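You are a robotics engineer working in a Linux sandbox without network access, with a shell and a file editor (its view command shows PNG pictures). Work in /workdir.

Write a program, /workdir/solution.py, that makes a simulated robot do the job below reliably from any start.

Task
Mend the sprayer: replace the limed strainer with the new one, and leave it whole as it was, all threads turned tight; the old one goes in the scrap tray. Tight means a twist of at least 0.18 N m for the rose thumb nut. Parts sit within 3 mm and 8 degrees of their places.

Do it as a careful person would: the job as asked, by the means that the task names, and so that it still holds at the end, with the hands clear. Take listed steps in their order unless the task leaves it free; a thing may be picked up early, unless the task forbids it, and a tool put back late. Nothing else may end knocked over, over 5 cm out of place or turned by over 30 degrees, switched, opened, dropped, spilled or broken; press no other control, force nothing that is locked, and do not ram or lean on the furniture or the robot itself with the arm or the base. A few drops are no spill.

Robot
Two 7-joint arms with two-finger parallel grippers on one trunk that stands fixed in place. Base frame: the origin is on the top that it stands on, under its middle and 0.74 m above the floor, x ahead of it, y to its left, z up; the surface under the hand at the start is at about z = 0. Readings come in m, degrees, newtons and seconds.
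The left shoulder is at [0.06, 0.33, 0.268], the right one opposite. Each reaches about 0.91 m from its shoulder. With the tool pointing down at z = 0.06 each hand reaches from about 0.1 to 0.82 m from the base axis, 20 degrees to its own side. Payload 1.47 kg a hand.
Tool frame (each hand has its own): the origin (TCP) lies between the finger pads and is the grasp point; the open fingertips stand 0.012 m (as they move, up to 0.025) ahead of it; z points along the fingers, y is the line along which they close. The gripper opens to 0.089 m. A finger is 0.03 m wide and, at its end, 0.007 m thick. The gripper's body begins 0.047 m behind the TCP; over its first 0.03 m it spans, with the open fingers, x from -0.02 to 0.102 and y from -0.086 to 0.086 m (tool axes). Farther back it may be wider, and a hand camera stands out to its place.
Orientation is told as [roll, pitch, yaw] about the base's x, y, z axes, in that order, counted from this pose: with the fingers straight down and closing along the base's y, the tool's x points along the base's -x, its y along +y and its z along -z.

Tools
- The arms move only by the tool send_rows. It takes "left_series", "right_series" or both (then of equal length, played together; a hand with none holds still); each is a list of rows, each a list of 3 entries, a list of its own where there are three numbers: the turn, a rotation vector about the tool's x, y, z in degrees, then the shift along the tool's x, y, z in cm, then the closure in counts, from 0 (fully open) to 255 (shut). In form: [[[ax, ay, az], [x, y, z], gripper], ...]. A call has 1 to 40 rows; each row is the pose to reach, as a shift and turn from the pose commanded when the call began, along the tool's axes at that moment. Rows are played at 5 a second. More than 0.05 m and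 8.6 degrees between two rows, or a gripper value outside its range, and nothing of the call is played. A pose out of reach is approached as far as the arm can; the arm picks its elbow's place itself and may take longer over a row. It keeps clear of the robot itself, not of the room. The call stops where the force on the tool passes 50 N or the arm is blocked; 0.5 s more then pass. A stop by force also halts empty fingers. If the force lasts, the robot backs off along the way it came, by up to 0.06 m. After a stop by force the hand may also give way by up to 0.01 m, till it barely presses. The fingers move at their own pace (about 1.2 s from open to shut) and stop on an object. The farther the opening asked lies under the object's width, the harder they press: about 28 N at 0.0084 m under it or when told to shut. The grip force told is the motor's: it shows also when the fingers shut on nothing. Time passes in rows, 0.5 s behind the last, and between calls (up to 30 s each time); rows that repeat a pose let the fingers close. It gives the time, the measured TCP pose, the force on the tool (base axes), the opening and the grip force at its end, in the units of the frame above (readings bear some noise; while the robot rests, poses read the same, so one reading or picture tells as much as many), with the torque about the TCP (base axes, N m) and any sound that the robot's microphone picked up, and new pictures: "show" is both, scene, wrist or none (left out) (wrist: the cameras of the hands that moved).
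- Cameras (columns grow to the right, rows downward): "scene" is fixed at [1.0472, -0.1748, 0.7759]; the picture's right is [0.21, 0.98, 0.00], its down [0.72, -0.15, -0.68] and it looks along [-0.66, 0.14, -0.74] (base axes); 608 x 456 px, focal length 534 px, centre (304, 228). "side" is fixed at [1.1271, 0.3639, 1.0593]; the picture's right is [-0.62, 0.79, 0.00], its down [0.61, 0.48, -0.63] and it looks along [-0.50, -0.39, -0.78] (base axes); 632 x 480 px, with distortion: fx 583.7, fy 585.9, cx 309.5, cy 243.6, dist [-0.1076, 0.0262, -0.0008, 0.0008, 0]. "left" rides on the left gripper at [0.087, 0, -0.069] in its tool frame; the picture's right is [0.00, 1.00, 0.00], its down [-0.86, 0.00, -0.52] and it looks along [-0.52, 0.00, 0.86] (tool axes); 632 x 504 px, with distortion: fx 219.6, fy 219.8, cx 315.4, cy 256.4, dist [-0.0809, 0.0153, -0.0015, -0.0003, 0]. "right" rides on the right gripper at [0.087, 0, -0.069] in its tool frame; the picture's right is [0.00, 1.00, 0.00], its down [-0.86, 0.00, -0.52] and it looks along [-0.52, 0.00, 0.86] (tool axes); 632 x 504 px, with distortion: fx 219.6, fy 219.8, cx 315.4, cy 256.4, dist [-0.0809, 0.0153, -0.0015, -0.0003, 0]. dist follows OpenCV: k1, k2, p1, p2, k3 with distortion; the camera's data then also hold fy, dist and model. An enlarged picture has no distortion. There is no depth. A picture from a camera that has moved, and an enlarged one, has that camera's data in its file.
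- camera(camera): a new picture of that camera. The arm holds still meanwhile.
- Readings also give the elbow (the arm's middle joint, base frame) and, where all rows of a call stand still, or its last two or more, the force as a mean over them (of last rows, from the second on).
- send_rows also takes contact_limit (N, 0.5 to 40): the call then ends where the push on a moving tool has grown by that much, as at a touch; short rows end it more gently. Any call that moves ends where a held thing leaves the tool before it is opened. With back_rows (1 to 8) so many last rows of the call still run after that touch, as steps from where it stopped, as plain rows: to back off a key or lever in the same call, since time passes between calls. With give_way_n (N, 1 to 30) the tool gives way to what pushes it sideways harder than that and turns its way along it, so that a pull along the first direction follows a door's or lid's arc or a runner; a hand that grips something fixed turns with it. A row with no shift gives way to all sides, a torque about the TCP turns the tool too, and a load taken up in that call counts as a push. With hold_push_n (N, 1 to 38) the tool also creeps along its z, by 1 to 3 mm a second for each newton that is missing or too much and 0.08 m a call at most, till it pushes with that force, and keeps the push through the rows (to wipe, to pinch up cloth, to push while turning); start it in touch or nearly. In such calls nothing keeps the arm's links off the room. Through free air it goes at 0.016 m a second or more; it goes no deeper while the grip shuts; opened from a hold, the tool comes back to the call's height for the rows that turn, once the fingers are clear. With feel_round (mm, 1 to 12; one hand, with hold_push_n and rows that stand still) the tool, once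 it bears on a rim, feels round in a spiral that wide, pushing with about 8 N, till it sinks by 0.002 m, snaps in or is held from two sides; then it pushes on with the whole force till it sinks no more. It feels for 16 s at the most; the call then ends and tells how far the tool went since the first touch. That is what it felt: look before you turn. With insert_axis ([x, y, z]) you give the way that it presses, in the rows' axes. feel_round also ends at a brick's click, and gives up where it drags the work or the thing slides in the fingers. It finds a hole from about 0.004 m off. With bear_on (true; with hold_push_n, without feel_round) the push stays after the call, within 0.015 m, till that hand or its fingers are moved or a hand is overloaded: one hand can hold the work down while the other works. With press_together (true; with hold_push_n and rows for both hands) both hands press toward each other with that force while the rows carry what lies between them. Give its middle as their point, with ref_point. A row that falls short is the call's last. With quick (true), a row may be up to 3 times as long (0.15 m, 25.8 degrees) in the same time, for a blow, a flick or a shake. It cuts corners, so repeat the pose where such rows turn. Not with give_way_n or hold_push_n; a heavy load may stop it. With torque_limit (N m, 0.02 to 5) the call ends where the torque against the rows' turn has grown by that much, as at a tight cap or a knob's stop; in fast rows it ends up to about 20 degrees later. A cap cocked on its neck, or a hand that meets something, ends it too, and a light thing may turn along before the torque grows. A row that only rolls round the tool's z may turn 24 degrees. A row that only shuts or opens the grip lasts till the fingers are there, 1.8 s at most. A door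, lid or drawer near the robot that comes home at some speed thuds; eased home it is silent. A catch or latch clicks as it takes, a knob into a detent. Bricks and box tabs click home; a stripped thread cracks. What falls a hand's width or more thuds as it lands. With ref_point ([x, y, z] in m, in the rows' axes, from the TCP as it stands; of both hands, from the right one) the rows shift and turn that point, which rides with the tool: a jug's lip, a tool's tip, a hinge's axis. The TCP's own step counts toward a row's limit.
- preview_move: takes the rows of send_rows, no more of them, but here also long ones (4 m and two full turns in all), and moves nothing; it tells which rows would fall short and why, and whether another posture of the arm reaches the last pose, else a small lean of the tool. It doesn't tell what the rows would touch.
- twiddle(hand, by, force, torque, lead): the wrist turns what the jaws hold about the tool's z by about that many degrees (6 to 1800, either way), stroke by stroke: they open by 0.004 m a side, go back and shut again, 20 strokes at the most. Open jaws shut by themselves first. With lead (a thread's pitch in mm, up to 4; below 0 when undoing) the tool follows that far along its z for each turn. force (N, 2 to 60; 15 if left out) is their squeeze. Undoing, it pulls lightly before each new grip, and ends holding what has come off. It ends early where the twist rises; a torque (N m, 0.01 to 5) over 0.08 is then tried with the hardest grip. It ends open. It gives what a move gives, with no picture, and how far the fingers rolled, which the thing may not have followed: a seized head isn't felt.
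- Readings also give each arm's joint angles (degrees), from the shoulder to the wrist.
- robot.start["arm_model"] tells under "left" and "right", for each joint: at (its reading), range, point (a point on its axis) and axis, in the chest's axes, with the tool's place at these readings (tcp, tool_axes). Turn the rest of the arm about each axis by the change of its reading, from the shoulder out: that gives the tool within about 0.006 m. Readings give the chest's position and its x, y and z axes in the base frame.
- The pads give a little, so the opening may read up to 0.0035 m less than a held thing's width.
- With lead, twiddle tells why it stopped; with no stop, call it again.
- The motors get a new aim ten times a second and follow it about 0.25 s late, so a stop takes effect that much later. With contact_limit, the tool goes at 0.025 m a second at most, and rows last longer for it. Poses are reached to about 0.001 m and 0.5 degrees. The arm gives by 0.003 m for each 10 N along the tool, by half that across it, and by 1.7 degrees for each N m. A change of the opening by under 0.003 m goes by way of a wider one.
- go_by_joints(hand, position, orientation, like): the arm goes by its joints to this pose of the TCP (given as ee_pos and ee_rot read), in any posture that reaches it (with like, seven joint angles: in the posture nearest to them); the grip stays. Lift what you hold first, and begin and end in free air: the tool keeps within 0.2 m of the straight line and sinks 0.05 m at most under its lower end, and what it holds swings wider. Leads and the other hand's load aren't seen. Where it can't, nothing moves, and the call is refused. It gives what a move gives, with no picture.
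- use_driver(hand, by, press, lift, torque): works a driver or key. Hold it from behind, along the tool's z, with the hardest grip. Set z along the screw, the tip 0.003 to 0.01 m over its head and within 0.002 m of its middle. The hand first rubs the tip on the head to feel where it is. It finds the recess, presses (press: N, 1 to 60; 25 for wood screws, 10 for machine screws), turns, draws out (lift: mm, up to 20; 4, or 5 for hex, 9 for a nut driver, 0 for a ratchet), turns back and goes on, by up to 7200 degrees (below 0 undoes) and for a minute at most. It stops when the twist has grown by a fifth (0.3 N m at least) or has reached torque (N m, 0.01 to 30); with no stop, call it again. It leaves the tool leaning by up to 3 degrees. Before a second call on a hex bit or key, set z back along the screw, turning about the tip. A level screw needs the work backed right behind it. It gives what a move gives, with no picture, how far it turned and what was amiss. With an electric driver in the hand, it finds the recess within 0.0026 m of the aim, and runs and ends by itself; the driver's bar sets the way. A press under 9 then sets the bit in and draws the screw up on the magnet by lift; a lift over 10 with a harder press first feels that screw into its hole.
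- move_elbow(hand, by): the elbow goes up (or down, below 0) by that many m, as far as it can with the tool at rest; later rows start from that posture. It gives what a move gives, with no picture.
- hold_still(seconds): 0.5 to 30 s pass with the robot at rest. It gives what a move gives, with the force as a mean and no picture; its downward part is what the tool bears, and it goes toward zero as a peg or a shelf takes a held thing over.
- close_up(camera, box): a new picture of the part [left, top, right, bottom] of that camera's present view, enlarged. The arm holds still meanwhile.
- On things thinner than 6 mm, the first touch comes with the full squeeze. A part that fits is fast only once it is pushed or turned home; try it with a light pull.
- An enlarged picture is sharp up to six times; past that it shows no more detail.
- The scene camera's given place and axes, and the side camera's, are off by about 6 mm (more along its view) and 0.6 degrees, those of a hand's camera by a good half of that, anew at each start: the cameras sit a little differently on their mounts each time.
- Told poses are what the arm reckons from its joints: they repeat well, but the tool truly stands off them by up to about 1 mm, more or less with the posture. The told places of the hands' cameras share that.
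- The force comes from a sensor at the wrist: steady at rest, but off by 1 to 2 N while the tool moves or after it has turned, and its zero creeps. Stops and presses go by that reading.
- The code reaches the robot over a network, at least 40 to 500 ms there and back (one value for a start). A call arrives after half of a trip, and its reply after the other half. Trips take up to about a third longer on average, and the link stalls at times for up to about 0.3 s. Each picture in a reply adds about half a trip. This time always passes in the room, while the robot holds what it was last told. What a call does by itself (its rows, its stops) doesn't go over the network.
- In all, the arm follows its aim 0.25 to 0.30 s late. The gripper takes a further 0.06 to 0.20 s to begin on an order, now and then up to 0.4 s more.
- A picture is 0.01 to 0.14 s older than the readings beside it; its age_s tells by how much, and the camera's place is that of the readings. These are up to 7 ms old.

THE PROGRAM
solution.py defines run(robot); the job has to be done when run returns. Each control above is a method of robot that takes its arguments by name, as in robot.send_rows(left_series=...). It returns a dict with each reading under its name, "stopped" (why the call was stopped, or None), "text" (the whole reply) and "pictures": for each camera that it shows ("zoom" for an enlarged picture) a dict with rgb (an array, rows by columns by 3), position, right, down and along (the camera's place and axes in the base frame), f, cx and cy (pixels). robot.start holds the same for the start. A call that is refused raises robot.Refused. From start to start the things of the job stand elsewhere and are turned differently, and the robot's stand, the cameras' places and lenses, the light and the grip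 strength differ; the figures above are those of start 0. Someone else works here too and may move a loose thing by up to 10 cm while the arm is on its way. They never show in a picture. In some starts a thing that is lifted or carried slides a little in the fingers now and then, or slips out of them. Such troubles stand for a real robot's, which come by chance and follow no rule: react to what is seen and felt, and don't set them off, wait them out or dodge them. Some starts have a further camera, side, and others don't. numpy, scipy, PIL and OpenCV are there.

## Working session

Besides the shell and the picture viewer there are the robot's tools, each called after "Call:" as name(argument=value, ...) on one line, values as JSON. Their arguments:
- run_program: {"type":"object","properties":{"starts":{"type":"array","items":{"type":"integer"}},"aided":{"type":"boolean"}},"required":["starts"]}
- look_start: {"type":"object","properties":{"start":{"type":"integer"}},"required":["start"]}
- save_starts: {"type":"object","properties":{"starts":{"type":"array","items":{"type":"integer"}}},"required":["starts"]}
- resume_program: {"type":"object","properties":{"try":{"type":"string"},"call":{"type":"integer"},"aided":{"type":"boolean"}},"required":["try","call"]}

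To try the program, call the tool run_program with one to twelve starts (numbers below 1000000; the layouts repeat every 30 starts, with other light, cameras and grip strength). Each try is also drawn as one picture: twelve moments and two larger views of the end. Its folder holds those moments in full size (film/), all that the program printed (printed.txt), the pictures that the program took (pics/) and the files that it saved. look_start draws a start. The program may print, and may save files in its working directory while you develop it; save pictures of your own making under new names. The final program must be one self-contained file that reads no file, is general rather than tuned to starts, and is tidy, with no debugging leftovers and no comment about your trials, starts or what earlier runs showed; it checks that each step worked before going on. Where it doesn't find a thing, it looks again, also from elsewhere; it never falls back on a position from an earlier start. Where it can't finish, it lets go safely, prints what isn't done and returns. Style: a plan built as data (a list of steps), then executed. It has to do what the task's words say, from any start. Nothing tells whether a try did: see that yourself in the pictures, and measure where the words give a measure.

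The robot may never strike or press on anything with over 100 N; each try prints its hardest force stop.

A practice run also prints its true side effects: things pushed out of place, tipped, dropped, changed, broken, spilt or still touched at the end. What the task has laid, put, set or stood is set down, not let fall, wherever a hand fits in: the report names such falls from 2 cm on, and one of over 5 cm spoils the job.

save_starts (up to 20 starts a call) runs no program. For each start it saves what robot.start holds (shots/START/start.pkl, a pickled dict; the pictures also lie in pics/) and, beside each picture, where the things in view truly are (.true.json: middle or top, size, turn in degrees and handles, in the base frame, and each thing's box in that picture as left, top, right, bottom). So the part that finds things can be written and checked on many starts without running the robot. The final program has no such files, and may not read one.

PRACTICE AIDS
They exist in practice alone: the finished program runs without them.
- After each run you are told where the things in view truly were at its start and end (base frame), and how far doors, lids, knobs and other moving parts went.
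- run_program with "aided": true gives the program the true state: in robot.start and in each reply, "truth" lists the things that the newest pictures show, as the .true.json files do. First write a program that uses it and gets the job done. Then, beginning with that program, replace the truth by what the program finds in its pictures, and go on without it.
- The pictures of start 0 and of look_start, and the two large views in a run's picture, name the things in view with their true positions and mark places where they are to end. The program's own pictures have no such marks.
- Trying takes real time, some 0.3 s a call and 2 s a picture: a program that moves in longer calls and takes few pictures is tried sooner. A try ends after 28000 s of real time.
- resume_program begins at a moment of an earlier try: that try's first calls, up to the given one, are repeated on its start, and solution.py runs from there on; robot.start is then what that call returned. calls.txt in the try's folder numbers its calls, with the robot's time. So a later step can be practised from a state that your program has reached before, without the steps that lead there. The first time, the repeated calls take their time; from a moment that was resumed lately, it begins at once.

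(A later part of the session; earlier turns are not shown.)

```bash
cd /workdir && wc -l src/*.py solution.py && cat build.sh && cat src/a_head.py
```

```text
   216 src/a_head.py
   408 src/b_vision.py
   100 src/c_bench.py
   325 src/d_arm.py
   733 src/e_job.py
  1873 solution.py
  3655 total
#!/bin/bash
cd /workdir; cat src/[a-e]_*.py "$@" > solution.py; python3 -c "import ast;ast.parse(open('/workdir/solution.py').read())"; wc -l solution.py
"""Mend the sprayer: exchange its limed strainer for the new one.

A strainer, the rose and a thumb nut sit on one upright stud. One hand does
the whole job while the other is raised out of its way. Things are found by
their colour and then measured by fitting their outlines in enlarged pictures
of the hand's camera. PLAN, at the end of the file, lists the steps.

Lengths are in metres, angles in degrees, forces in N and twists in N m.
"""
from dataclasses import dataclass, field
from functools import cache, cached_property
from itertools import product
from typing import Callable, NamedTuple

import cv2
import numpy as np
from scipy.spatial.transform import Rotation

UP = np.array([0.0, 0.0, 1.0])
LEVEL = np.eye(3)[:2]


class Setback(Exception):
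    """A step did not work out; it may be tried again."""


# ------------------------------------------------------------------ the things

@dataclass(frozen=True)
class Part:
    """A round part. Depths count from its top face along its axis."""
    name: str
    colour: str
    radius: float
    height: float
    bands: tuple            # depths of the edges that run round its wall
    rings: tuple            # (radius, depth) of the circles on its two faces
    seat: float = 0.0       # height of its underside when it rests on the stud
    bite: float = 0.0       # depth to which the fingertips reach
    two_way: bool = False   # whether both of its ends are alike

    @property
    def waist(self):
        """Depth of the middle of the wall: the point that a pose refers to."""
        return (self.bands[0] + self.bands[-1]) / 2

    @property
    def foot(self):
        """Distance from the waist to the underside."""
        return self.height - self.waist

    def below(self, upright):
        """How far it reaches under its waist when its axis has this upward component."""
        return max(self.foot * upright, -self.waist * upright) + self.radius * np.sqrt(max(1 - upright ** 2, 0))


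def strainer(name, colour):
    rings = ((0.0113, 0), (0.0045, 0), (0.00375, 0.0008), (0.0113, 0.022), (0.0045, 0.022), (0.00375, 0.0212))
    return Part(name, colour, 0.012, 0.022, (0.0006, 0.004, 0.018, 0.0214), rings,
                seat=0.081, bite=0.018, two_way=True)


OLD = strainer("limed strainer", "beige")
NEW = strainer("new strainer", "green")
ROSE = Part("rose", "blue", 0.0287, 0.033, (0.0007, 0.0032, 0.0322),
            ((0.028, 0), (0.0048, 0), (0.025, 0.033)), seat=0.075, bite=0.024)
NUT = Part("thumb nut", "brass", 0.0127, 0.016, (0.0008, 0.0102),
           ((0.0121, 0), (0.0039, 0), (0.0033, 0.0006), (0.0088, 0.016), (0.0039, 0.016), (0.0033, 0.0154)),
           seat=0.1145, bite=0.0125)
STUD = Part("stud", "brass", 0.0029, 0.011, (0.001, 0.011), ((0.002, 0),))

STUD_TOP = 0.121
ROSE_TOP = ROSE.seat + ROSE.height
PITCH = 0.001
PLATE_TOP = 0.006
TIGHT, TIGHT_AIM = 0.18, 0.26

TRAY_HALF, TRAY_TOP, TRAY_FLOOR = (0.065, 0.05), 0.028, 0.004

LEAFLET_WIDTH, LEAFLET_DEPTH, LEAFLET_TOP, LEAFLET_LEAN = 0.42, 0.193, 0.265, 0.135
LEAFLET_INK = np.array([[float(c) for c in row] for row in """
    .3332432223443323413323331.1
    12.......23.....2632....1342
    12.......12....13632....1572
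    .....483...................2
    ...3398521...11..11..2441.12
    ..1555542....65..53..5662163
    ..587441.....32.263..5882462
    .35753.......223663...535662
    ...22.......2223631..2334422
    .........1..2333221..3333322
    14.....252........2334243331
    12.....352.....1..1..2332..1
    ...........141692.1..5763..1
    .....1.....47798531..5873..1
    ....55...1.3764541...5863..1
    ....11..431787441....5763..1
    ...133115335753......5663..1
    ...3334663..22....1..5663..1
    ...4555642........1..3442111
    1111111111111111111111111111
    """.replace(".", "0").split()], np.float32)

# Balls (x, y, z, radius) that cover the robot's leaning mast and its foot.
MAST_BALLS = [(0, 0, 0.04, 0.06), *((x, 0, 0.11, 0.04) for x in (-0.085, -0.045, -0.005, 0.03)),
              *((0.019 - 0.255 * z, 0, z, 0.028) for z in np.arange(0.1, 0.7, 0.015))]

# Hue range, then saturation range.
COLOURS = {
    "green": (100, 170, 0.35, 2.0),
    "blue": (203, 245, 0.48, 2.0),
    "red": (-20, 11, 0.45, 2.0),
    "brass": (29, 62, 0.42, 2.0),
    "beige": (28, 70, 0.15, 0.55),
}


class Pose(NamedTuple):
    """Where a part is: the middle of its wall and its axis, bottom to top."""
    centre: np.ndarray
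    axis: np.ndarray


class Place(NamedTuple):
    """Where something stands on the bench, and how it is turned."""
    x: float
    y: float
    yaw: float


# ------------------------------------------------------------------- geometry

def unit(vectors):
    return vectors / np.maximum(np.linalg.norm(vectors, axis=-1, keepdims=True), 1e-9)


def wrap(angle):
    return (angle + 180) % 360 - 180


def angle_between(a, b):
    return float(np.degrees(np.arccos(np.clip(np.dot(a, b), -1, 1))))


def rotation(vector):
    return Rotation.from_rotvec(vector, degrees=True).as_matrix()


def rotation_vector(matrix):
    return Rotation.from_matrix(matrix).as_rotvec(degrees=True)


def swing(a, b):
    """Rotation vector of the least turn that takes direction a to b."""
    return unit(np.cross(a, b)) * angle_between(a, b)


def heading(yaw):
    """Level unit vectors for one or many yaw angles."""
    yaw = np.radians(yaw)
    return np.stack([np.cos(yaw), np.sin(yaw), np.zeros_like(yaw)], -1)


def at_height(point, z):
    return np.array([point[0], point[1], z])


def flat_distance(a, b):
    return float(np.hypot(a[0] - b[0], a[1] - b[1]))


def placed(places, points):
    """Points of a thing's own frame in the base frame, for one or many places."""
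    places, points = np.asarray(places, float), np.asarray(points, float)
    along = heading(places[..., 2])[..., None, :]
    origin = (places * [1, 1, 0])[..., None, :]
    return origin + points[:, :1] * along + points[:, 1:2] * np.cross(UP, along) + points[:, 2:] * UP


def seen_from(place, points):
    """Points of the base frame in a thing's own frame."""
    return (np.asarray(points) - at_height(place, 0)) @ rotation(UP * place.yaw)


def grid(*ranges):
    return np.stack(np.meshgrid(*ranges, indexing="ij"), -1).reshape(-1, len(ranges))


def spread(reach, step):
    """Evenly spaced values from -reach to reach, zero among them."""
    count = int(round(reach / step))
    return np.arange(-count, count + 1) * step


def in_batches(score, candidates):
    return np.hstack([score(candidates[i:i + 2000]) for i in range(0, len(candidates), 2000)])


def best_of(score, candidates, count):
    """The candidates with the highest scores, best first."""
    return candidates[np.argsort(-in_batches(score, candidates))[:count]]


def climb(score, start, steps, halvings):
    """Pattern search for a nearby maximum; gives its place and its value."""
    moves = np.array(list(product((0, -1, 1), repeat=len(start))))
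    best, steps = np.array(start, float), np.array(steps, float)
    for _ in range(40):
        values = score(best + moves * steps)
        choice = int(np.argmax(values))
        best += moves[choice] * steps
        if choice == 0:
            if halvings == 0:
                break
            steps, halvings = steps / 2, halvings - 1
    return best, float(values[choice])
```

```bash
cd /workdir && cat src/e_job.py
```

```text
# -------------------------------------------------------------------- the job

TILTS = (0, 15, -15, 30, -30, 42, -38, 52, 60)
FIRM, LIGHT = 0.0095, 0.0045     # how far the opening asked lies under a part's width
HOVER = 0.05


def lean_of(axis):
    """The tilt at which the tool holds upright a part whose axis, in the tool's frame, is this."""
    return float(np.degrees(np.arctan2(axis[0], -axis[2])))


def resting_tilts(part, axis):
    """The tilts at which such a part can be set down, each with the quarter turns that it then lacks."""
    found = []
    for quarters in (0, 2, 1, -1) if part.two_way else (0, 1, -1, 2):
        tilt = wrap(lean_of(axis) + 90 * quarters)
        if min(TILTS) - 12 <= tilt <= max(TILTS) + 12:
            found.append((float(np.clip(tilt, min(TILTS), max(TILTS))), abs(quarters) % (2 if part.two_way else 4)))
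    return found


def grasp_pose(part, centre, yaw, tilt, floor):
    """The tool's pose that has the pads on a part's wall and their low corner off the floor."""
    axes, slope = tool_axes(yaw, tilt), np.radians(max(abs(tilt), 0.01))
    side = -1 if tilt < 0 else 1
    depth = min(part.bite - part.waist + 0.004 * np.sin(slope), max(centre[2] - floor - 0.003, 0.001))
    behind = depth * np.tan(slope)
    ahead = min(depth / np.tan(slope), PAD_WIDTH / np.cos(slope) - behind)
    offset = (0.5 + 0.25 * np.sin(slope)) * (ahead + behind) - behind
    corner = centre - depth * UP - side * offset * heading(yaw)
    return Tool(corner - axes @ [-side * PAD_WIDTH / 2, 0, fingertip(2 * part.radius)], axes)


def opening_for(part):
    return 2 * part.radius + 0.018


class Job:
    """The skills of which the plan is made. Each checks its result or raises Setback."""

    def __init__(self, robot):
        self.bench = Bench()
        self.arms = {side: Arm(robot, side, self.bench) for side in SHOULDERS}
        self.arm = self.arms["right"]
        self.eyes = Eyes(robot, self.arms)
        self.overviews = self.eyes.first_views()
        self.rolls = (-ROLL_LIMIT, ROLL_LIMIT)      # how far the hand can roll over the stud
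        self.stud_tilt = 0                          # how it has to lean to reach far down the stud
        self.setbacks = 0                           # in the present step

    def ranking(self, costs):
        """The possible choices, the cheapest first. Setbacks shuffle them, so that others get a try."""
        order = np.argsort(costs + np.random.default_rng(self.setbacks).uniform(0, 0.3 * self.setbacks, len(costs)))
        return order[np.isfinite(costs[order])]

    # looking

    def close_up(self, point, reach):
        return self.eyes.zoom(self.arm.side, point, reach)

    def look_round(self):
        """New pictures from the working hand and from the fixed cameras."""
        fixed = [camera for camera in self.eyes.first if camera not in self.arms]
        return [self.eyes.look(camera) for camera in [self.arm.side] + fixed]

    def fresh_views(self, near):
        """New pictures, first from where the hand is and then from above other places."""
        yield self.look_round()
        self.park_other_arm()
        distance = float(np.clip(flat_distance(near, self.arm.shoulder), 0.25, 0.6))
        bearing = self.arm.bearing(near)
        stances = [(distance, bearing, roll) for roll in (120, 0, -120)]
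        stances += [(0.4, float(np.clip(bearing + aside, -55, 55)), roll) for aside in (-30, 30) for roll in (-90, 90)]
        for distance, bearing, roll in stances:
            if self.arm.visit(distance, bearing, 0.33, roll):
                yield self.look_round()

    def seated(self, part):
        """Where a part's centre is when it rests on the stud."""
        return self.bench.stud + (part.seat + part.foot) * UP

    def look_for(self, part, camera, near, reach):
        """Fits a loose part in a new enlarged picture, on each surface that the line of sight meets."""
        view = self.eyes.zoom(camera, near, part.radius + reach + 0.007)
        heights = [0.0] + [block.top for block in self.bench.stack()]
        floors = {self.bench.floor(view.onto_height(near, z + part.radius), 0.015 * (z > 0)) for z in heights}
        if max(floors) < OLD.seat:
            floors = {self.bench.floor(view.onto_height(near, part.radius))}
        return max((fit_resting(view, part, near, reach, floor) for floor in floors), key=lambda fit: fit.merit)

    def spot_part(self, views, part):
        bench, fits = self.bench, []
        others = [pose.centre for other, pose in bench.loose.items() if other is not part]
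        others += [self.seated(other) for other in bench.on_stud]
        candidates = sightings(views, part.colour, part.radius, part.radius, bench.leaflet)
        for point, wide in ((point, wide) for point, seen_by in candidates for wide in seen_by[:2]):
            fit = self.look_for(part, wide.camera, point, part.radius + 0.012)
            if fit.good and all(np.linalg.norm(fit.pose.centre - other) > 0.02 for other in others):
                fits.append(fit)
                if fit.edge > 0.36:
                    break
        if fits:
            bench.loose[part] = max(fits, key=lambda fit: fit.merit).pose
        return bool(fits)

    def spot_sprayer(self, views):
        for point, seen_by in sightings(views, ROSE.colour, ROSE.radius, ROSE.seat + ROSE.foot):
            for wide in sorted(seen_by[:3], key=lambda view: np.linalg.norm(view.origin - point)):
                fit = fit_upright(self.eyes.zoom(wide.camera, point, 0.08), ROSE, point, 0.05)
                if fit.good:
                    self.bench.stud = at_height(fit.pose.centre, 0)
                    return True
        return False

    def spot_handle(self, views):
        yaw, darkness = find_handle(views, self.bench.stud)
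        if darkness > 0.6:
            self.bench.handle = yaw
        return darkness > 0.6

    def spot_leaflet(self, views):
        place, agreement = find_leaflet(views, self.bench.stud)
        if agreement > 0.18 - 0.03 * self.setbacks:
            self.bench.leaflet = place
        return self.bench.leaflet is not None

    def spot_tray(self, views):
        bench = self.bench
        candidates = sightings(views, "red", TRAY_HALF[1], 0.02, bench.leaflet)
        if bench.tray is not None:
            candidates.append((at_height(bench.tray, 0.02), views[:1]))
        fits = [fit_tray(view, point) for point, seen_by in candidates for view in seen_by]
        place, agreement = max(fits, key=lambda fit: fit[1], default=(None, 0))
        if agreement > 0.5:
            bench.tray = place
        return agreement > 0.5

    def search(self, name, spot, near, views=None):
        """Looks for a thing, in the pictures at hand first, till spot finds it."""
        if not (views and spot(views)) and not any(spot(fresh) for fresh in self.fresh_views(near)):
            raise Setback(f"the {name} is nowhere to be seen")

    def note_moves(self):
        """Looks whether the loose things still are where they were last seen."""
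        views = self.look_round()
        self.spot_tray(views)
        for part, pose in list(self.bench.loose.items()):
            blobs = sightings(views, part.colour, part.radius, pose.centre[2], self.bench.leaflet)
            if part is not OLD and all(flat_distance(point, pose.centre) > 0.03 for point, _ in blobs):
                self.spot_part(views, part)

    # getting ready

    def park_other_arm(self):
        for arm in self.arms.values():
            if arm is not self.arm:
                arm.park()

    def free_rolls(self, arm):
        """The longest run of roll angles at which a hand can hold the nut."""
        rolls = spread(ROLL_LIMIT, 15)
        tools = [grasp_pose(NUT, self.bench.stud + (ROSE_TOP + NUT.foot) * UP,
                            arm.bearing(self.bench.stud) + roll, 0, ROSE_TOP) for roll in rolls]
        costs = arm.strain(tools, opening_for(NUT), fingers=False)
        runs = np.split(np.arange(len(rolls)), np.flatnonzero(np.isinf(costs)))
        best = max((run[np.isfinite(costs[run])] for run in runs), key=len)
        return rolls[best], costs[best]

    def choose_arm(self):
        """Takes the arm that works most easily at the stud and at the things found so far."""
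        def cost(arm):
            rolls, costs = self.free_rolls(arm)
            if len(rolls) < 7:
                return 100 + flat_distance(self.bench.stud, arm.shoulder)
            total = 3 * costs.mean() - len(rolls) / 5 + 3 * abs(flat_distance(self.bench.stud, arm.shoulder) - 0.35)
            for pose in self.bench.loose.values():
                total += min([6] + [option[0] for option in self.grasps(arm, NEW, pose)])
            if self.bench.tray is not None:
                total += min(self.tray_tilt(arm)[1], 10)
            return total
        self.arm = min(self.arms.values(), key=cost)

    def survey(self):
        """Finds the sprayer, the leaflet, the tray and the new strainer, and picks the hand."""
        views = self.overviews
        self.search("sprayer", self.spot_sprayer, np.array([0.35, 0, 0]), self.views_if_unmoved())
        self.arm = min(self.arms.values(), key=lambda arm: flat_distance(self.bench.stud, arm.shoulder))
        self.search("leaflet", self.spot_leaflet, self.bench.stud, views)
        self.search("sprayer's handle", self.spot_handle, self.bench.stud, views)
        self.search("scrap tray", self.spot_tray, self.bench.stud, views)
        self.search(NEW.name, lambda fresh: self.spot_part(fresh, NEW), self.bench.stud, self.views_if_unmoved())
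        self.choose_arm()
        self.park_other_arm()

    def views_if_unmoved(self):
        """The first pictures, as long as the hands still are where they were taken."""
        return self.overviews if all(arm.reading is arm.robot.start for arm in self.arms.values()) else None

    def gauge(self):
        """Looks at the nut from all round, which tells both its place and the hand camera's."""
        arm, bench = self.arm, self.bench
        rolls, _ = self.free_rolls(arm)
        if len(rolls) < 5:
            raise Setback("the hand has no room to turn over the sprayer")
        self.rolls = (rolls[0], rolls[-1])
        self.eyes.mounts[arm.side] = np.zeros(6)
        rose, views, tops, wide = self.seated(ROSE), [], [], []
        order = np.linspace(*self.rolls, 4)[::-1 if arm.present_stance[5] > 0 else 1]
        for roll, height in zip(order, (0.215, 0.165, 0.215, 0.165)):
            tool = Tool(bench.stud + height * UP, tool_axes(arm.bearing(bench.stud) + roll))
            if not arm.travel(tool, opening=FULL_OPENING):
                continue
            view = self.close_up(rose + 0.01 * UP, 0.048)
            sight = unit(rose - view.origin)
            fit = fit_part(view, ROSE, guesses_round(rose, UP, 0.03), [*LEVEL, 3 * sight])
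            nut = fit_upright(view, NUT, fit.pose.centre + (ROSE.waist + NUT.foot) * UP, 0.003)
            if fit.good and nut.good:
                views.append(view)
                tops.append(nut.pose.centre)
            if height > 0.2:
                wide.append(self.eyes.shoot(arm.side))
        if len(views) < 3:
            raise Setback("the thumb nut is not seen clearly from above")
        mount, nut, misfit = solve_mount(views, tops, ROSE_TOP + NUT.foot)
        bench.stud = at_height(nut, 0)
        if misfit > 0.0008:
            raise Setback("the views of the thumb nut disagree")
        self.eyes.mounts[arm.side] = mount
        self.overviews = self.overviews + [self.eyes.view(arm.side, picture) for picture in wide]
        self.spot_handle(self.overviews)

    # taking

    def grasps(self, arm, part, pose, floor=None, wanted_tilt=0):
        """The ways in which a hand can take a part, as (cost, yaw, tilt, tool), the best first."""
        on_stud = floor is not None
        floor = floor if on_stud else self.bench.floor(pose.centre, part.radius + 0.025)
        if abs(pose.axis[2]) > 0.98:
            yaws = arm.bearing(pose.centre) + spread(ROLL_LIMIT, 15)
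        else:
            yaws = np.degrees(np.arctan2(pose.axis[1], pose.axis[0])) + np.array([0, 180])
        choices = list(product(yaws, TILTS))
        tools = [grasp_pose(part, pose.centre, yaw, tilt, floor) for yaw, tilt in choices]
        stages = ((0, 2 * part.radius), (0, opening_for(part)), (HOVER, opening_for(part)))
        costs = np.max([arm.strain([tool.backed_off(back) for tool in tools], opening, part, fingers=not on_stud)
                        for back, opening in stages], 0)
        costs += [abs(tilt - wanted_tilt) / 30 + 0.7 * (tilt != wanted_tilt)
                  + 5 * resting_tilts(part, tool.axes.T @ pose.axis)[0][1] for (_, tilt), tool in zip(choices, tools)]
        return [(costs[k], *choices[k], tools[k]) for k in self.ranking(costs)[:16]]

    def hover_for(self, part, options, distance=HOVER):
        """Brings the open hand before the best grasp that it can get to; gives its yaw and tilt."""
        for _, yaw, tilt, tool in options:
            if self.arm.travel(tool.backed_off(distance), then=tool, opening=opening_for(part)):
                return yaw, tilt
        raise OutOfReach(f"the hand cannot get at the {part.name}")

    def close_on(self, part, pose, tool):
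        """From its place before a part, the hand goes in and grips it."""
        arm = self.arm
        distance = np.dot(tool.position - arm.aim.position, tool.axes[:, 2])
        arm.glide(tool.backed_off(distance))
        blocked = arm.feel(tool.position - arm.aim.position, 4, 0.022)
        if not blocked or np.linalg.norm(arm.tool.position - tool.position) < 0.003:
            arm.set_opening(2 * part.radius - FIRM)
        if not arm.grips(part):
            arm.set_opening(opening_for(part))
            arm.glide(tool.backed_off(distance))
            raise Setback(f"the fingers did not get hold of the {part.name}")
        self.note_load(part, pose)

    def note_load(self, part, pose):
        tool = self.arm.tool
        self.arm.load = Load(part, Pose(tool.inward(pose.centre) * [1, 0, 1], unit(tool.axes.T @ pose.axis * [1, 0, 1])))

    def pick_up(self, part, wanted_tilt):
        """Takes a loose part from the bench, looking for it anew if it is not where it was."""
        bench = self.bench
        for _ in range(5):
            if part not in bench.loose:
                self.search(part.name, lambda views: self.spot_part(views, part), self.arm.aim.position)
            before = bench.loose[part]
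            yaw, tilt = self.hover_for(part, self.grasps(self.arm, part, before, None, wanted_tilt))
            fit = self.look_for(part, self.arm.side, before.centre, 0.022)
            del bench.loose[part]
            if not fit.good:
                continue
            pose = fit.pose
            if part.two_way and np.dot(pose.axis, before.axis) < -0.5:
                pose = Pose(pose.centre, -pose.axis)
            if np.linalg.norm(pose.centre - before.centre) < 0.01 and angle_between(pose.axis, before.axis) < 15:
< truncated lines 295-404 >
...UP - axes @ pose.centre, axes))
            costs.append(cost + abs(tilt * np.sin(np.radians(roll))) / 100)
        if not tools:
            return []
        costs += np.max([arm.strain(poses, opening_for(part))
                         for poses in (tools, [tool.shifted(HOVER * UP) for tool in tools])], 0)
        return [(costs[k], tools[k]) for k in self.ranking(costs)[:60:3]]

    def tray_tilt(self, arm):
        """The tilt at which a hand best sets a strainer into the tray, and its cost."""
        def cost(tilt):
            centre = OLD.foot * UP
            tool = grasp_pose(OLD, centre, 0.0, tilt, 0.0)
            load = Load(OLD, Pose(tool.inward(centre), tool.axes.T @ UP))
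            options = self.placings(arm, load, self.tray_spots(), tilt)
            return options[0][0] + abs(tilt) / 30 if options else np.inf

        best = (0, np.inf)
        for tilt in TILTS:
            if abs(tilt) / 30 < best[1]:
                best = min(best, (tilt, cost(tilt)), key=lambda option: option[1])
        return best

    def carry_over(self, spots):
        """Carries the held part to just over one of these spots, as near to upright as can be."""
        arm = self.arm
        for tilt in [tilt for tilt, _ in resting_tilts(arm.load.part, arm.load.pose.axis)] + list(TILTS):
            for _, tool in self.placings(arm, arm.load, spots, tilt):
                if arm.travel(tool.shifted(0.045 * UP), then=tool.shifted(-0.004 * UP)):
                    return
        raise OutOfReach(f"there is no place within reach for the {arm.load.part.name}")

    def set_down(self):
        """Lowers the held part till it stands, lets go and draws back."""
        arm, part = self.arm, self.arm.load.part
        self.inspect_load()
        hover, centre = arm.aim, self.load_pose().centre
        gap = centre[2] - arm.load.lowest(hover.axes) - self.bench.floor(centre)
        touched = arm.feel((0.012 - gap) * UP, 3, 0.025) or arm.feel(-0.02 * UP, 3, 0.01)
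        self.inspect_load()
        pose = self.load_pose()
        if not touched or pose.centre[2] - arm.load.lowest(hover.axes) > self.bench.floor(centre) + 0.008:
            arm.glide(hover)
            raise Setback(f"the {part.name} did not come down on its place")
        arm.release(opening_for(part))
        self.bench.loose[part] = pose
        arm.glide(arm.aim.shifted(HOVER * unit(UP - arm.aim.axes[:, 2])))

    def put_on_bench(self):
        """Sets the held part on a bare place."""
        self.note_moves()
        self.carry_over(self.free_spots(self.arm.load.part))
        self.set_down()

    def confirm_resting(self, part):
        """Looks whether a part lies where it was set down."""
        near = self.bench.loose.pop(part).centre
        fit = self.look_for(part, self.arm.side, near, 0.018)
        if fit.good:
            self.bench.loose[part] = fit.pose
        else:
            self.search(part.name, lambda views: self.spot_part(views, part), near)

    def lay_aside(self, part):
        self.take(part)
        self.put_on_bench()
        self.confirm_resting(part)

    def tray_has_moved(self):
        """Looks at the tray again. Tells whether it is elsewhere than was thought."""
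        before = self.bench.tray
        self.search("scrap tray", self.spot_tray, at_height(before, 0), [self.eyes.look(self.arm.side)])
        return flat_distance(before, self.bench.tray) > 0.008 or abs(wrap(2 * (before.yaw - self.bench.tray.yaw))) > 16

    def scrap(self, part):
        bench = self.bench
        if self.setbacks > 1 and part in bench.loose and bench.in_tray(bench.loose[part].centre):
            return
        self.take(part, self.tray_tilt(self.arm)[0])
        for _ in range(4):
            self.carry_over(self.tray_spots())
            if not self.tray_has_moved():
                break
        self.set_down()
        self.confirm_resting(part)
        self.tray_has_moved()
        if not bench.in_tray(bench.loose[part].centre):
            raise Setback(f"the {part.name} lies outside the tray")

    # putting together

    def take_upright(self, part, tilt):
        """Gets a part square into the fingers, setting it down and taking it anew as needed."""
        for _ in range(6):
            self.take(part, tilt)
            if self.sits_square(tilt):
                return
            self.put_on_bench()
        raise Setback(f"the {part.name} will not sit square in the fingers")

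    def sits_square(self, tilt):
        """Whether the held part is well between the pads, and upright at about this tilt."""
        part, pose = self.arm.load
        bite = fingertip(2 * part.radius) - pose.centre[2] + part.waist
        return -10 < lean_of(pose.axis) - tilt < 18 and abs(pose.centre[0]) < 0.011 and 0.005 < bite < part.height - 0.001

    def over_stud(self, axes):
        """The pose near these axes that holds the part upright just over the stud's tip."""
        part, pose = self.arm.load
        axes = rotation(swing(axes @ pose.axis, UP)) @ axes
        return Tool(self.bench.stud + (STUD_TOP + 0.02 + part.foot) * UP - axes @ pose.centre, axes)

    def carry_to_stud(self):
        arm, part = self.arm, self.arm.load.part
        tools = [self.over_stud(tool_axes(arm.bearing(self.bench.stud) + roll))
                 for roll in np.arange(self.rolls[0], self.rolls[1] + 1, 15)]
        homes = [tool.shifted((part.seat - STUD_TOP - 0.02) * UP) for tool in tools]
        costs = arm.strain(homes, opening_for(part), fingers=False)
        if not any(arm.travel(tools[k], then=homes[k]) for k in self.ranking(costs)[:10]):
            raise OutOfReach(f"the {part.name} cannot be brought over the stud")

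    def slide_on(self):
        """Lowers the held part over the stud, feeling for the hole if it meets the tip."""
        arm, part = self.arm, self.arm.load.part
        arm.glide(self.over_stud(arm.aim.axes).shifted(-0.008 * UP))
        for attempt in range(3):
            if attempt:
                arm.play([arm.aim] * 2, hold_push_n=8, feel_round=3, insert_axis=(arm.aim.axes.T @ -UP).tolist())
            arm.feel((part.seat - 0.004 - self.load_height()) * UP, 4, 0.012)
            fit = fit_upright(self.close_up(self.seated(part), part.radius + 0.018), part, self.seated(part), 0.004)
            if fit.good and flat_distance(fit.pose.centre, self.bench.stud) < 0.0028:
                return True
        return False

    def mount(self, part):
        """Puts a part on the stud."""
        arm, tilt = self.arm, 0 if part is NUT else self.stud_tilt
        self.take_upright(part, tilt)
        self.carry_to_stud()
        if not (self.inspect_load() and self.sits_square(tilt)):
            self.put_on_bench()
            raise Setback(f"the {part.name} shifted in the fingers")
        if not self.slide_on():
            self.lift_clear()
            raise Setback(f"the {part.name} did not go down over the stud")
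        arm.release(opening_for(part))
        self.bench.on_stud.append(part)
        arm.glide(arm.aim.shifted((0.168 - arm.aim.position[2]) * UP))
        if not self.is_on_stud(part):
            self.bench.on_stud.remove(part)
            raise Setback(f"the {part.name} is not seen in its place")

    # turning the nut

    def nut_height(self):
        """The height of the nut's underside on the stud, as the hand's camera sees it."""
        heights = np.arange(ROSE_TOP - 0.002, STUD_TOP + 0.002, 0.001)
        guesses = np.array([[*self.bench.stud[:2], height + NUT.foot, *UP] for height in heights])
        fit = fit_part(self.close_up(self.seated(NUT), 0.03), NUT, guesses, [UP, self.arm.tool.axes[:, 1]])
        if not fit.good:
            raise Setback("the thumb nut is not seen on the stud")
        return fit.pose.centre[2] - NUT.foot

    def straddle_nut(self):
        """Brings the open fingers down on both sides of the nut; gives its height."""
        arm, stud = self.arm, self.bench.stud
        yaw = arm.bearing(stud) + np.mean(self.rolls)
        if not arm.travel(Tool(stud + 0.165 * UP, tool_axes(yaw)), opening=opening_for(NUT)):
            raise OutOfReach("the hand cannot get over the thumb nut")
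        height = self.nut_height()
        tool = grasp_pose(NUT, stud + (height + NUT.foot) * UP, yaw, 0, ROSE_TOP)
        if arm.feel(tool.position - arm.aim.position, 4, 0.022):
            arm.glide(tool.backed_off(0.03))
            raise Setback("the fingers met something beside the thumb nut")
        return height

    def leave_nut(self):
        """Lets go of the nut and rises over it; gives its height."""
        self.arm.release(opening_for(NUT))
        self.arm.glide(Tool(self.bench.stud + 0.165 * UP, self.arm.aim.axes))
        return self.nut_height()

    def swing_back(self, roll):
        """Lets go of the nut and rolls the hand to where the next stroke begins."""
        self.arm.load = None
        self.arm.roll(roll - self.arm.present_stance[5], 2 * NUT.radius + 0.011)

    def stroke(self, angle, squeeze, pull=0.0, **limits):
        """Grips the nut and turns it, following its thread. Tells whether a limit ended that."""
        ended = self.arm.roll(angle, 2 * NUT.radius - squeeze, PITCH * angle / 360 + pull, **limits)
        if not self.arm.grips(NUT):
            raise Setback("the fingers lost the thumb nut")
        return ended

    def undo_nut(self):
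        """Turns the nut off, stroke by stroke, till a light pull takes it along."""
        arm, (low, high) = self.arm, self.rolls
        height = self.straddle_nut()
        for count in range(int(11 * 360 / (high - low))):
            self.swing_back(low)
            if count == 0:
                self.stroke(45, 2 * NUT.radius, step=5)
            self.stroke(high - arm.present_stance[5], FIRM)
            height = min(height + PITCH * (high - low) / 360, NUT.seat + 0.001)
            self.note_load(NUT, Pose(self.bench.stud + (height + NUT.foot) * UP, UP))
            rest = arm.aim
            if not arm.feel(0.005 * UP, 5, 0.006):
                return
            arm.play([rest])
        self.swing_back(high)
        raise Setback("the thumb nut does not come off")

    def run_nut_down(self):
        """Turns the nut on with a light grip till it meets the rose."""
        low, high = self.rolls
        for _ in range(3):
            before = self.straddle_nut()
            for count in range(int((before - ROSE_TOP) / PITCH * 360 / (high - low)) + 3):
                self.swing_back(high)
                resisted = self.stroke(low - high, LIGHT, -0.0008 * (count == 0), torque_limit=0.1)
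                if resisted:
                    break
            height = self.leave_nut()
            if resisted and height < ROSE_TOP + 0.0012:
                return
            if height > before - 0.0005:
                break
        self.straddle_nut()
        self.swing_back(low)
        self.stroke(high - low, FIRM)
        self.leave_nut()
        raise Setback("the thumb nut does not run down its thread")

    def tighten_nut(self):
        """Turns the nut tight with a hard grip, in small measured steps."""
        arm, (low, high) = self.arm, self.rolls
        self.straddle_nut()
        self.swing_back(high)
        arm.settle()
        rest, twists = arm.twist, [0.0, 0.0]
        while np.mean(twists[-2:]) < TIGHT_AIM and arm.present_stance[5] > low and len(twists) < 30:
            self.stroke(-3 if twists[-1] > 0.05 else -6, 2 * NUT.radius)
            twists.append(arm.twist - rest)
        reached = np.convolve(twists, [0.5, 0.5]).max()
        if self.leave_nut() > ROSE_TOP + 0.0012:
            raise Setback("the thumb nut is not down on the rose")
        if reached < TIGHT + 0.03:
            raise Setback(f"the twist reached only {reached:.2f} N m")
        print(f"The thumb nut is down on the rose, turned to {reached:.2f} N m.")

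    # ending

    def withdraw(self):
        """Lifts the empty hand clear of the work."""
        distance, bearing = self.arm.present_stance[:2]
        if not self.arm.visit(np.clip(distance, 0.25, 0.55), bearing, 0.33):
            self.arm.glide(self.arm.aim.shifted(0.06 * UP))

    def after_slip(self):
        """Opens the emptied fingers and sees whether the part came to rest on the stud."""
        arm, part = self.arm, self.arm.load.part
        near_stud = flat_distance(self.load_pose().centre, self.bench.stud) < 0.05
        arm.release(opening_for(part))
        if part in self.bench.on_stud:
            self.bench.on_stud.remove(part)
        arm.glide(arm.aim.shifted(np.clip(0.168 - arm.aim.position[2], 0, 0.07) * UP))
        if near_stud and self.is_on_stud(part):
            self.bench.on_stud.append(part)

    def let_go(self):
        """Sets down whatever is held, where it is if no better place can be reached."""
        if self.arm.load:
            try:
                self.put_on_bench()
            except Setback:
                if self.arm.load and self.arm.grips(self.arm.load.part):
                    self.arm.feel(-self.arm.aim.position[2] * UP, 3, 0.012)
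        self.arm.release(min(self.arm.width + 0.015, FULL_OPENING))


# ------------------------------------------------------------------- the plan

class Step(NamedTuple):
    what: str
    skill: Callable
    arguments: tuple = ()


PLAN = [
    Step("find the things on the bench", Job.survey),
    Step("measure the sprayer", Job.gauge),
    Step("undo the thumb nut and lay it aside", Job.lay_aside, (NUT,)),
    Step("lift the rose off and lay it aside", Job.lay_aside, (ROSE,)),
    Step("put the limed strainer in the scrap tray", Job.scrap, (OLD,)),
    Step("put the new strainer on the stud", Job.mount, (NEW,)),
    Step("put the rose back", Job.mount, (ROSE,)),
    Step("put the thumb nut back", Job.mount, (NUT,)),
    Step("run the thumb nut down its thread", Job.run_nut_down),
    Step("turn the thumb nut tight", Job.tighten_nut),
    Step("take the hand clear", Job.withdraw),
]
ATTEMPTS = 5


def carry_out(step, job, troubles):
    """Tries a step till it works. Tells whether it did."""
    last = None
    for job.setbacks in range(ATTEMPTS):
        try:
            if isinstance(last, Slipped):
                job.after_slip()
            elif isinstance(last, OutOfReach):
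                job.arm.stretch()
            step.skill(job, *step.arguments)
            return True
        except troubles as trouble:
            print(f"Setback while trying to {step.what}: {trouble}.")
            last = trouble
    return False


def run(robot):
    job, troubles = Job(robot), (Setback, robot.Refused)
    for index, step in enumerate(PLAN):
        if not carry_out(step, job, troubles):
            for ending in (Step("let go", Job.let_go), PLAN[-1]):
                carry_out(ending, job, troubles)
            print("Not done: " + "; ".join(rest.what for rest in PLAN[index:-1] or PLAN[-1:]) + ".")
            return
        print(f"Done: {step.what}.")
```

```bash
cd /workdir && sed -n 290,410p src/e_job.py
```

```text
                continue
            pose = fit.pose
            if part.two_way and np.dot(pose.axis, before.axis) < -0.5:
                pose = Pose(pose.centre, -pose.axis)
            if np.linalg.norm(pose.centre - before.centre) < 0.01 and angle_between(pose.axis, before.axis) < 15:
                yaw += swing(before.axis, pose.axis)[2]
                tool = grasp_pose(part, pose.centre, yaw, tilt, bench.floor(pose.centre, part.radius + 0.025))
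                if np.isfinite(self.arm.strain([tool], opening_for(part))[0]):
                    self.close_on(part, pose, tool)
                    return
            bench.loose[part] = pose
        raise Setback(f"the {part.name} is not seen clearly")

    def is_on_stud(self, part):
        """Looks from above whether a part rests on the stud."""
        centre = self.seated(part)
        if flat_distance(self.arm.aim.position, centre) > 0.03 or self.arm.aim.position[2] > 0.2:
            self.hover_for(part, self.grasps(self.arm, part, Pose(centre, UP), part.seat), 0.06)
        view = self.close_up(centre + 0.008 * UP, part.radius + 0.018)
        fit = fit_upright(view, part, centre, 0.006)
        there = fit.good and flat_distance(fit.pose.centre, centre) < 0.0028
        if there and part is ROSE:
            tip = fit_upright(view, STUD, self.bench.stud + (STUD_TOP - STUD.waist) * UP, 0.002)
            if tip.good and flat_distance(tip.pose.centre, self.bench.stud) < 0.0015:
                self.bench.stud = at_height((tip.pose.centre + self.bench.stud) / 2, 0)
        return there

    def grip_on_stud(self, part, tilt):
        """Grips the rose or a strainer where it rests on the stud."""
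        pose = Pose(self.seated(part), UP)
        yaw, tilt = self.hover_for(part, self.grasps(self.arm, part, pose, part.seat, tilt), 0.06)
        fit = fit_upright(self.close_up(pose.centre, part.radius + 0.018), part, pose.centre, 0.004)
        if not fit.good:
            raise Setback(f"the {part.name} is not seen on the stud")
        self.close_on(part, fit.pose, grasp_pose(part, fit.pose.centre, yaw, tilt, part.seat))
        if part is ROSE:
            self.stud_tilt = tilt

    def lift_clear(self):
        """Raises the held part off its place, and over the stud's tip if it is near that."""
        arm, part = self.arm, self.arm.load.part
        near_stud = flat_distance(self.load_pose().centre, self.bench.stud) < 0.035
        clear = STUD_TOP + 0.022 if near_stud else 0.03
        for _ in range(3):
            if self.load_height() > clear - 0.006:
                break
            if arm.feel((clear - self.load_height()) * UP, 10, 0.025):
                arm.release(opening_for(part))
                raise Setback(f"the {part.name} does not lift freely")
            self.inspect_load()
        if part in self.bench.on_stud:
            self.bench.on_stud.remove(part)

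    def take(self, part, tilt=0):
        """Gets a part into the fingers from wherever it is."""
        if not self.arm.load:
            if part not in self.bench.on_stud:
                self.pick_up(part, tilt)
            elif part is NUT:
                self.undo_nut()
            else:
                self.grip_on_stud(part, tilt)
        self.lift_clear()

    # holding

    def load_pose(self):
        tool, pose = self.arm.tool, self.arm.load.pose
        return Pose(tool.outward(pose.centre), tool.axes @ pose.axis)

    def load_height(self):
        return self.load_pose().centre[2] - self.arm.load.part.foot

    def inspect_load(self):
        """Measures how the part sits in the fingers. Tells whether it could be made out."""
        part = self.arm.load.part
        view, tool = self.close_up(self.load_pose().centre, part.radius + 0.018), self.arm.tool
        fit = fit_held(view, part, self.load_pose(), tool.axes)
        if fit.good:
            self.arm.load = Load(part, Pose(tool.inward(fit.pose.centre), tool.axes.T @ fit.pose.axis))
        return fit.good

    # setting down

    def free_spots(self, part):
        """Bare places on the bench near the sprayer, as (cost, point), the handiest first."""
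        bench = self.bench
        points = bench.stud + grid(spread(0.24, 0.02), spread(0.24, 0.02), [0.0])
        room = np.min([bench.distance(points + 0.01 * UP)] + [floor.beside(points) + 0.02 for floor in bench.floors()], 0)
        disc = np.concatenate([(part.radius + 0.02) * share * heading(np.arange(0, 360, 20)) for share in (0.3, 0.65, 1)])
        bare = np.zeros(len(points), bool)
        for view in self.overviews:
            pixels = view.project(points[:, None] + disc)
            _, saturation, value = (sample(layer, pixels) for layer in view.hsv)
            bare |= ((saturation.max(1) < 0.25) & (value.min(1) > np.maximum(0.7 * value.max(1), 0.15))
                     & ~behind_leaflet(bench.leaflet, view.origin, points))
        away = np.linalg.norm(points - bench.stud, axis=1)
        out = np.linalg.norm((points - self.arm.shoulder)[:, :2], axis=1)
        costs = (4 * away + 25 * np.maximum(part.radius + 0.075 - room, 0)
                 + 12 * np.maximum(np.abs(out - 0.44) - 0.17, 0))
        usable = np.flatnonzero(bare & (room > part.radius + 0.03) & (away < 0.25) & (out > 0.23) & (out < 0.68))
        return [(costs[k], points[k]) for k in usable[np.argsort(costs[usable])[:25]]]

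    def tray_spots(self):
        offsets = grid(spread(0.036, 0.018), spread(0.02, 0.02), [TRAY_FLOOR])
        return list(zip(8 * np.linalg.norm(offsets[:, :2], axis=1), placed(self.bench.tray, offsets)))

    def placings(self, arm, load, spots, tilt):
        """Poses in which a held part just touches down, as (cost, tool), the best first."""
        part, pose = load
        below = load.lowest(tool_axes(0.0, tilt))
        tools, costs = [], []
        for (cost, spot), roll in product(spots, spread(ROLL_LIMIT, 22.5)):
            axes = tool_axes(arm.bearing(spot) + roll, tilt)
            tools.append(Tool(spot + below * UP - axes @ pose.centre, axes))
            costs.append(cost + abs(tilt * np.sin(np.radians(roll))) / 100)
        if not tools:
            return []
        costs += np.max([arm.strain(poses, opening_for(part))
                         for poses in (tools, [tool.shifted(HOVER * UP) for tool in tools])], 0)
        return [(costs[k], tools[k]) for k in self.ranking(costs)[:60:3]]
```

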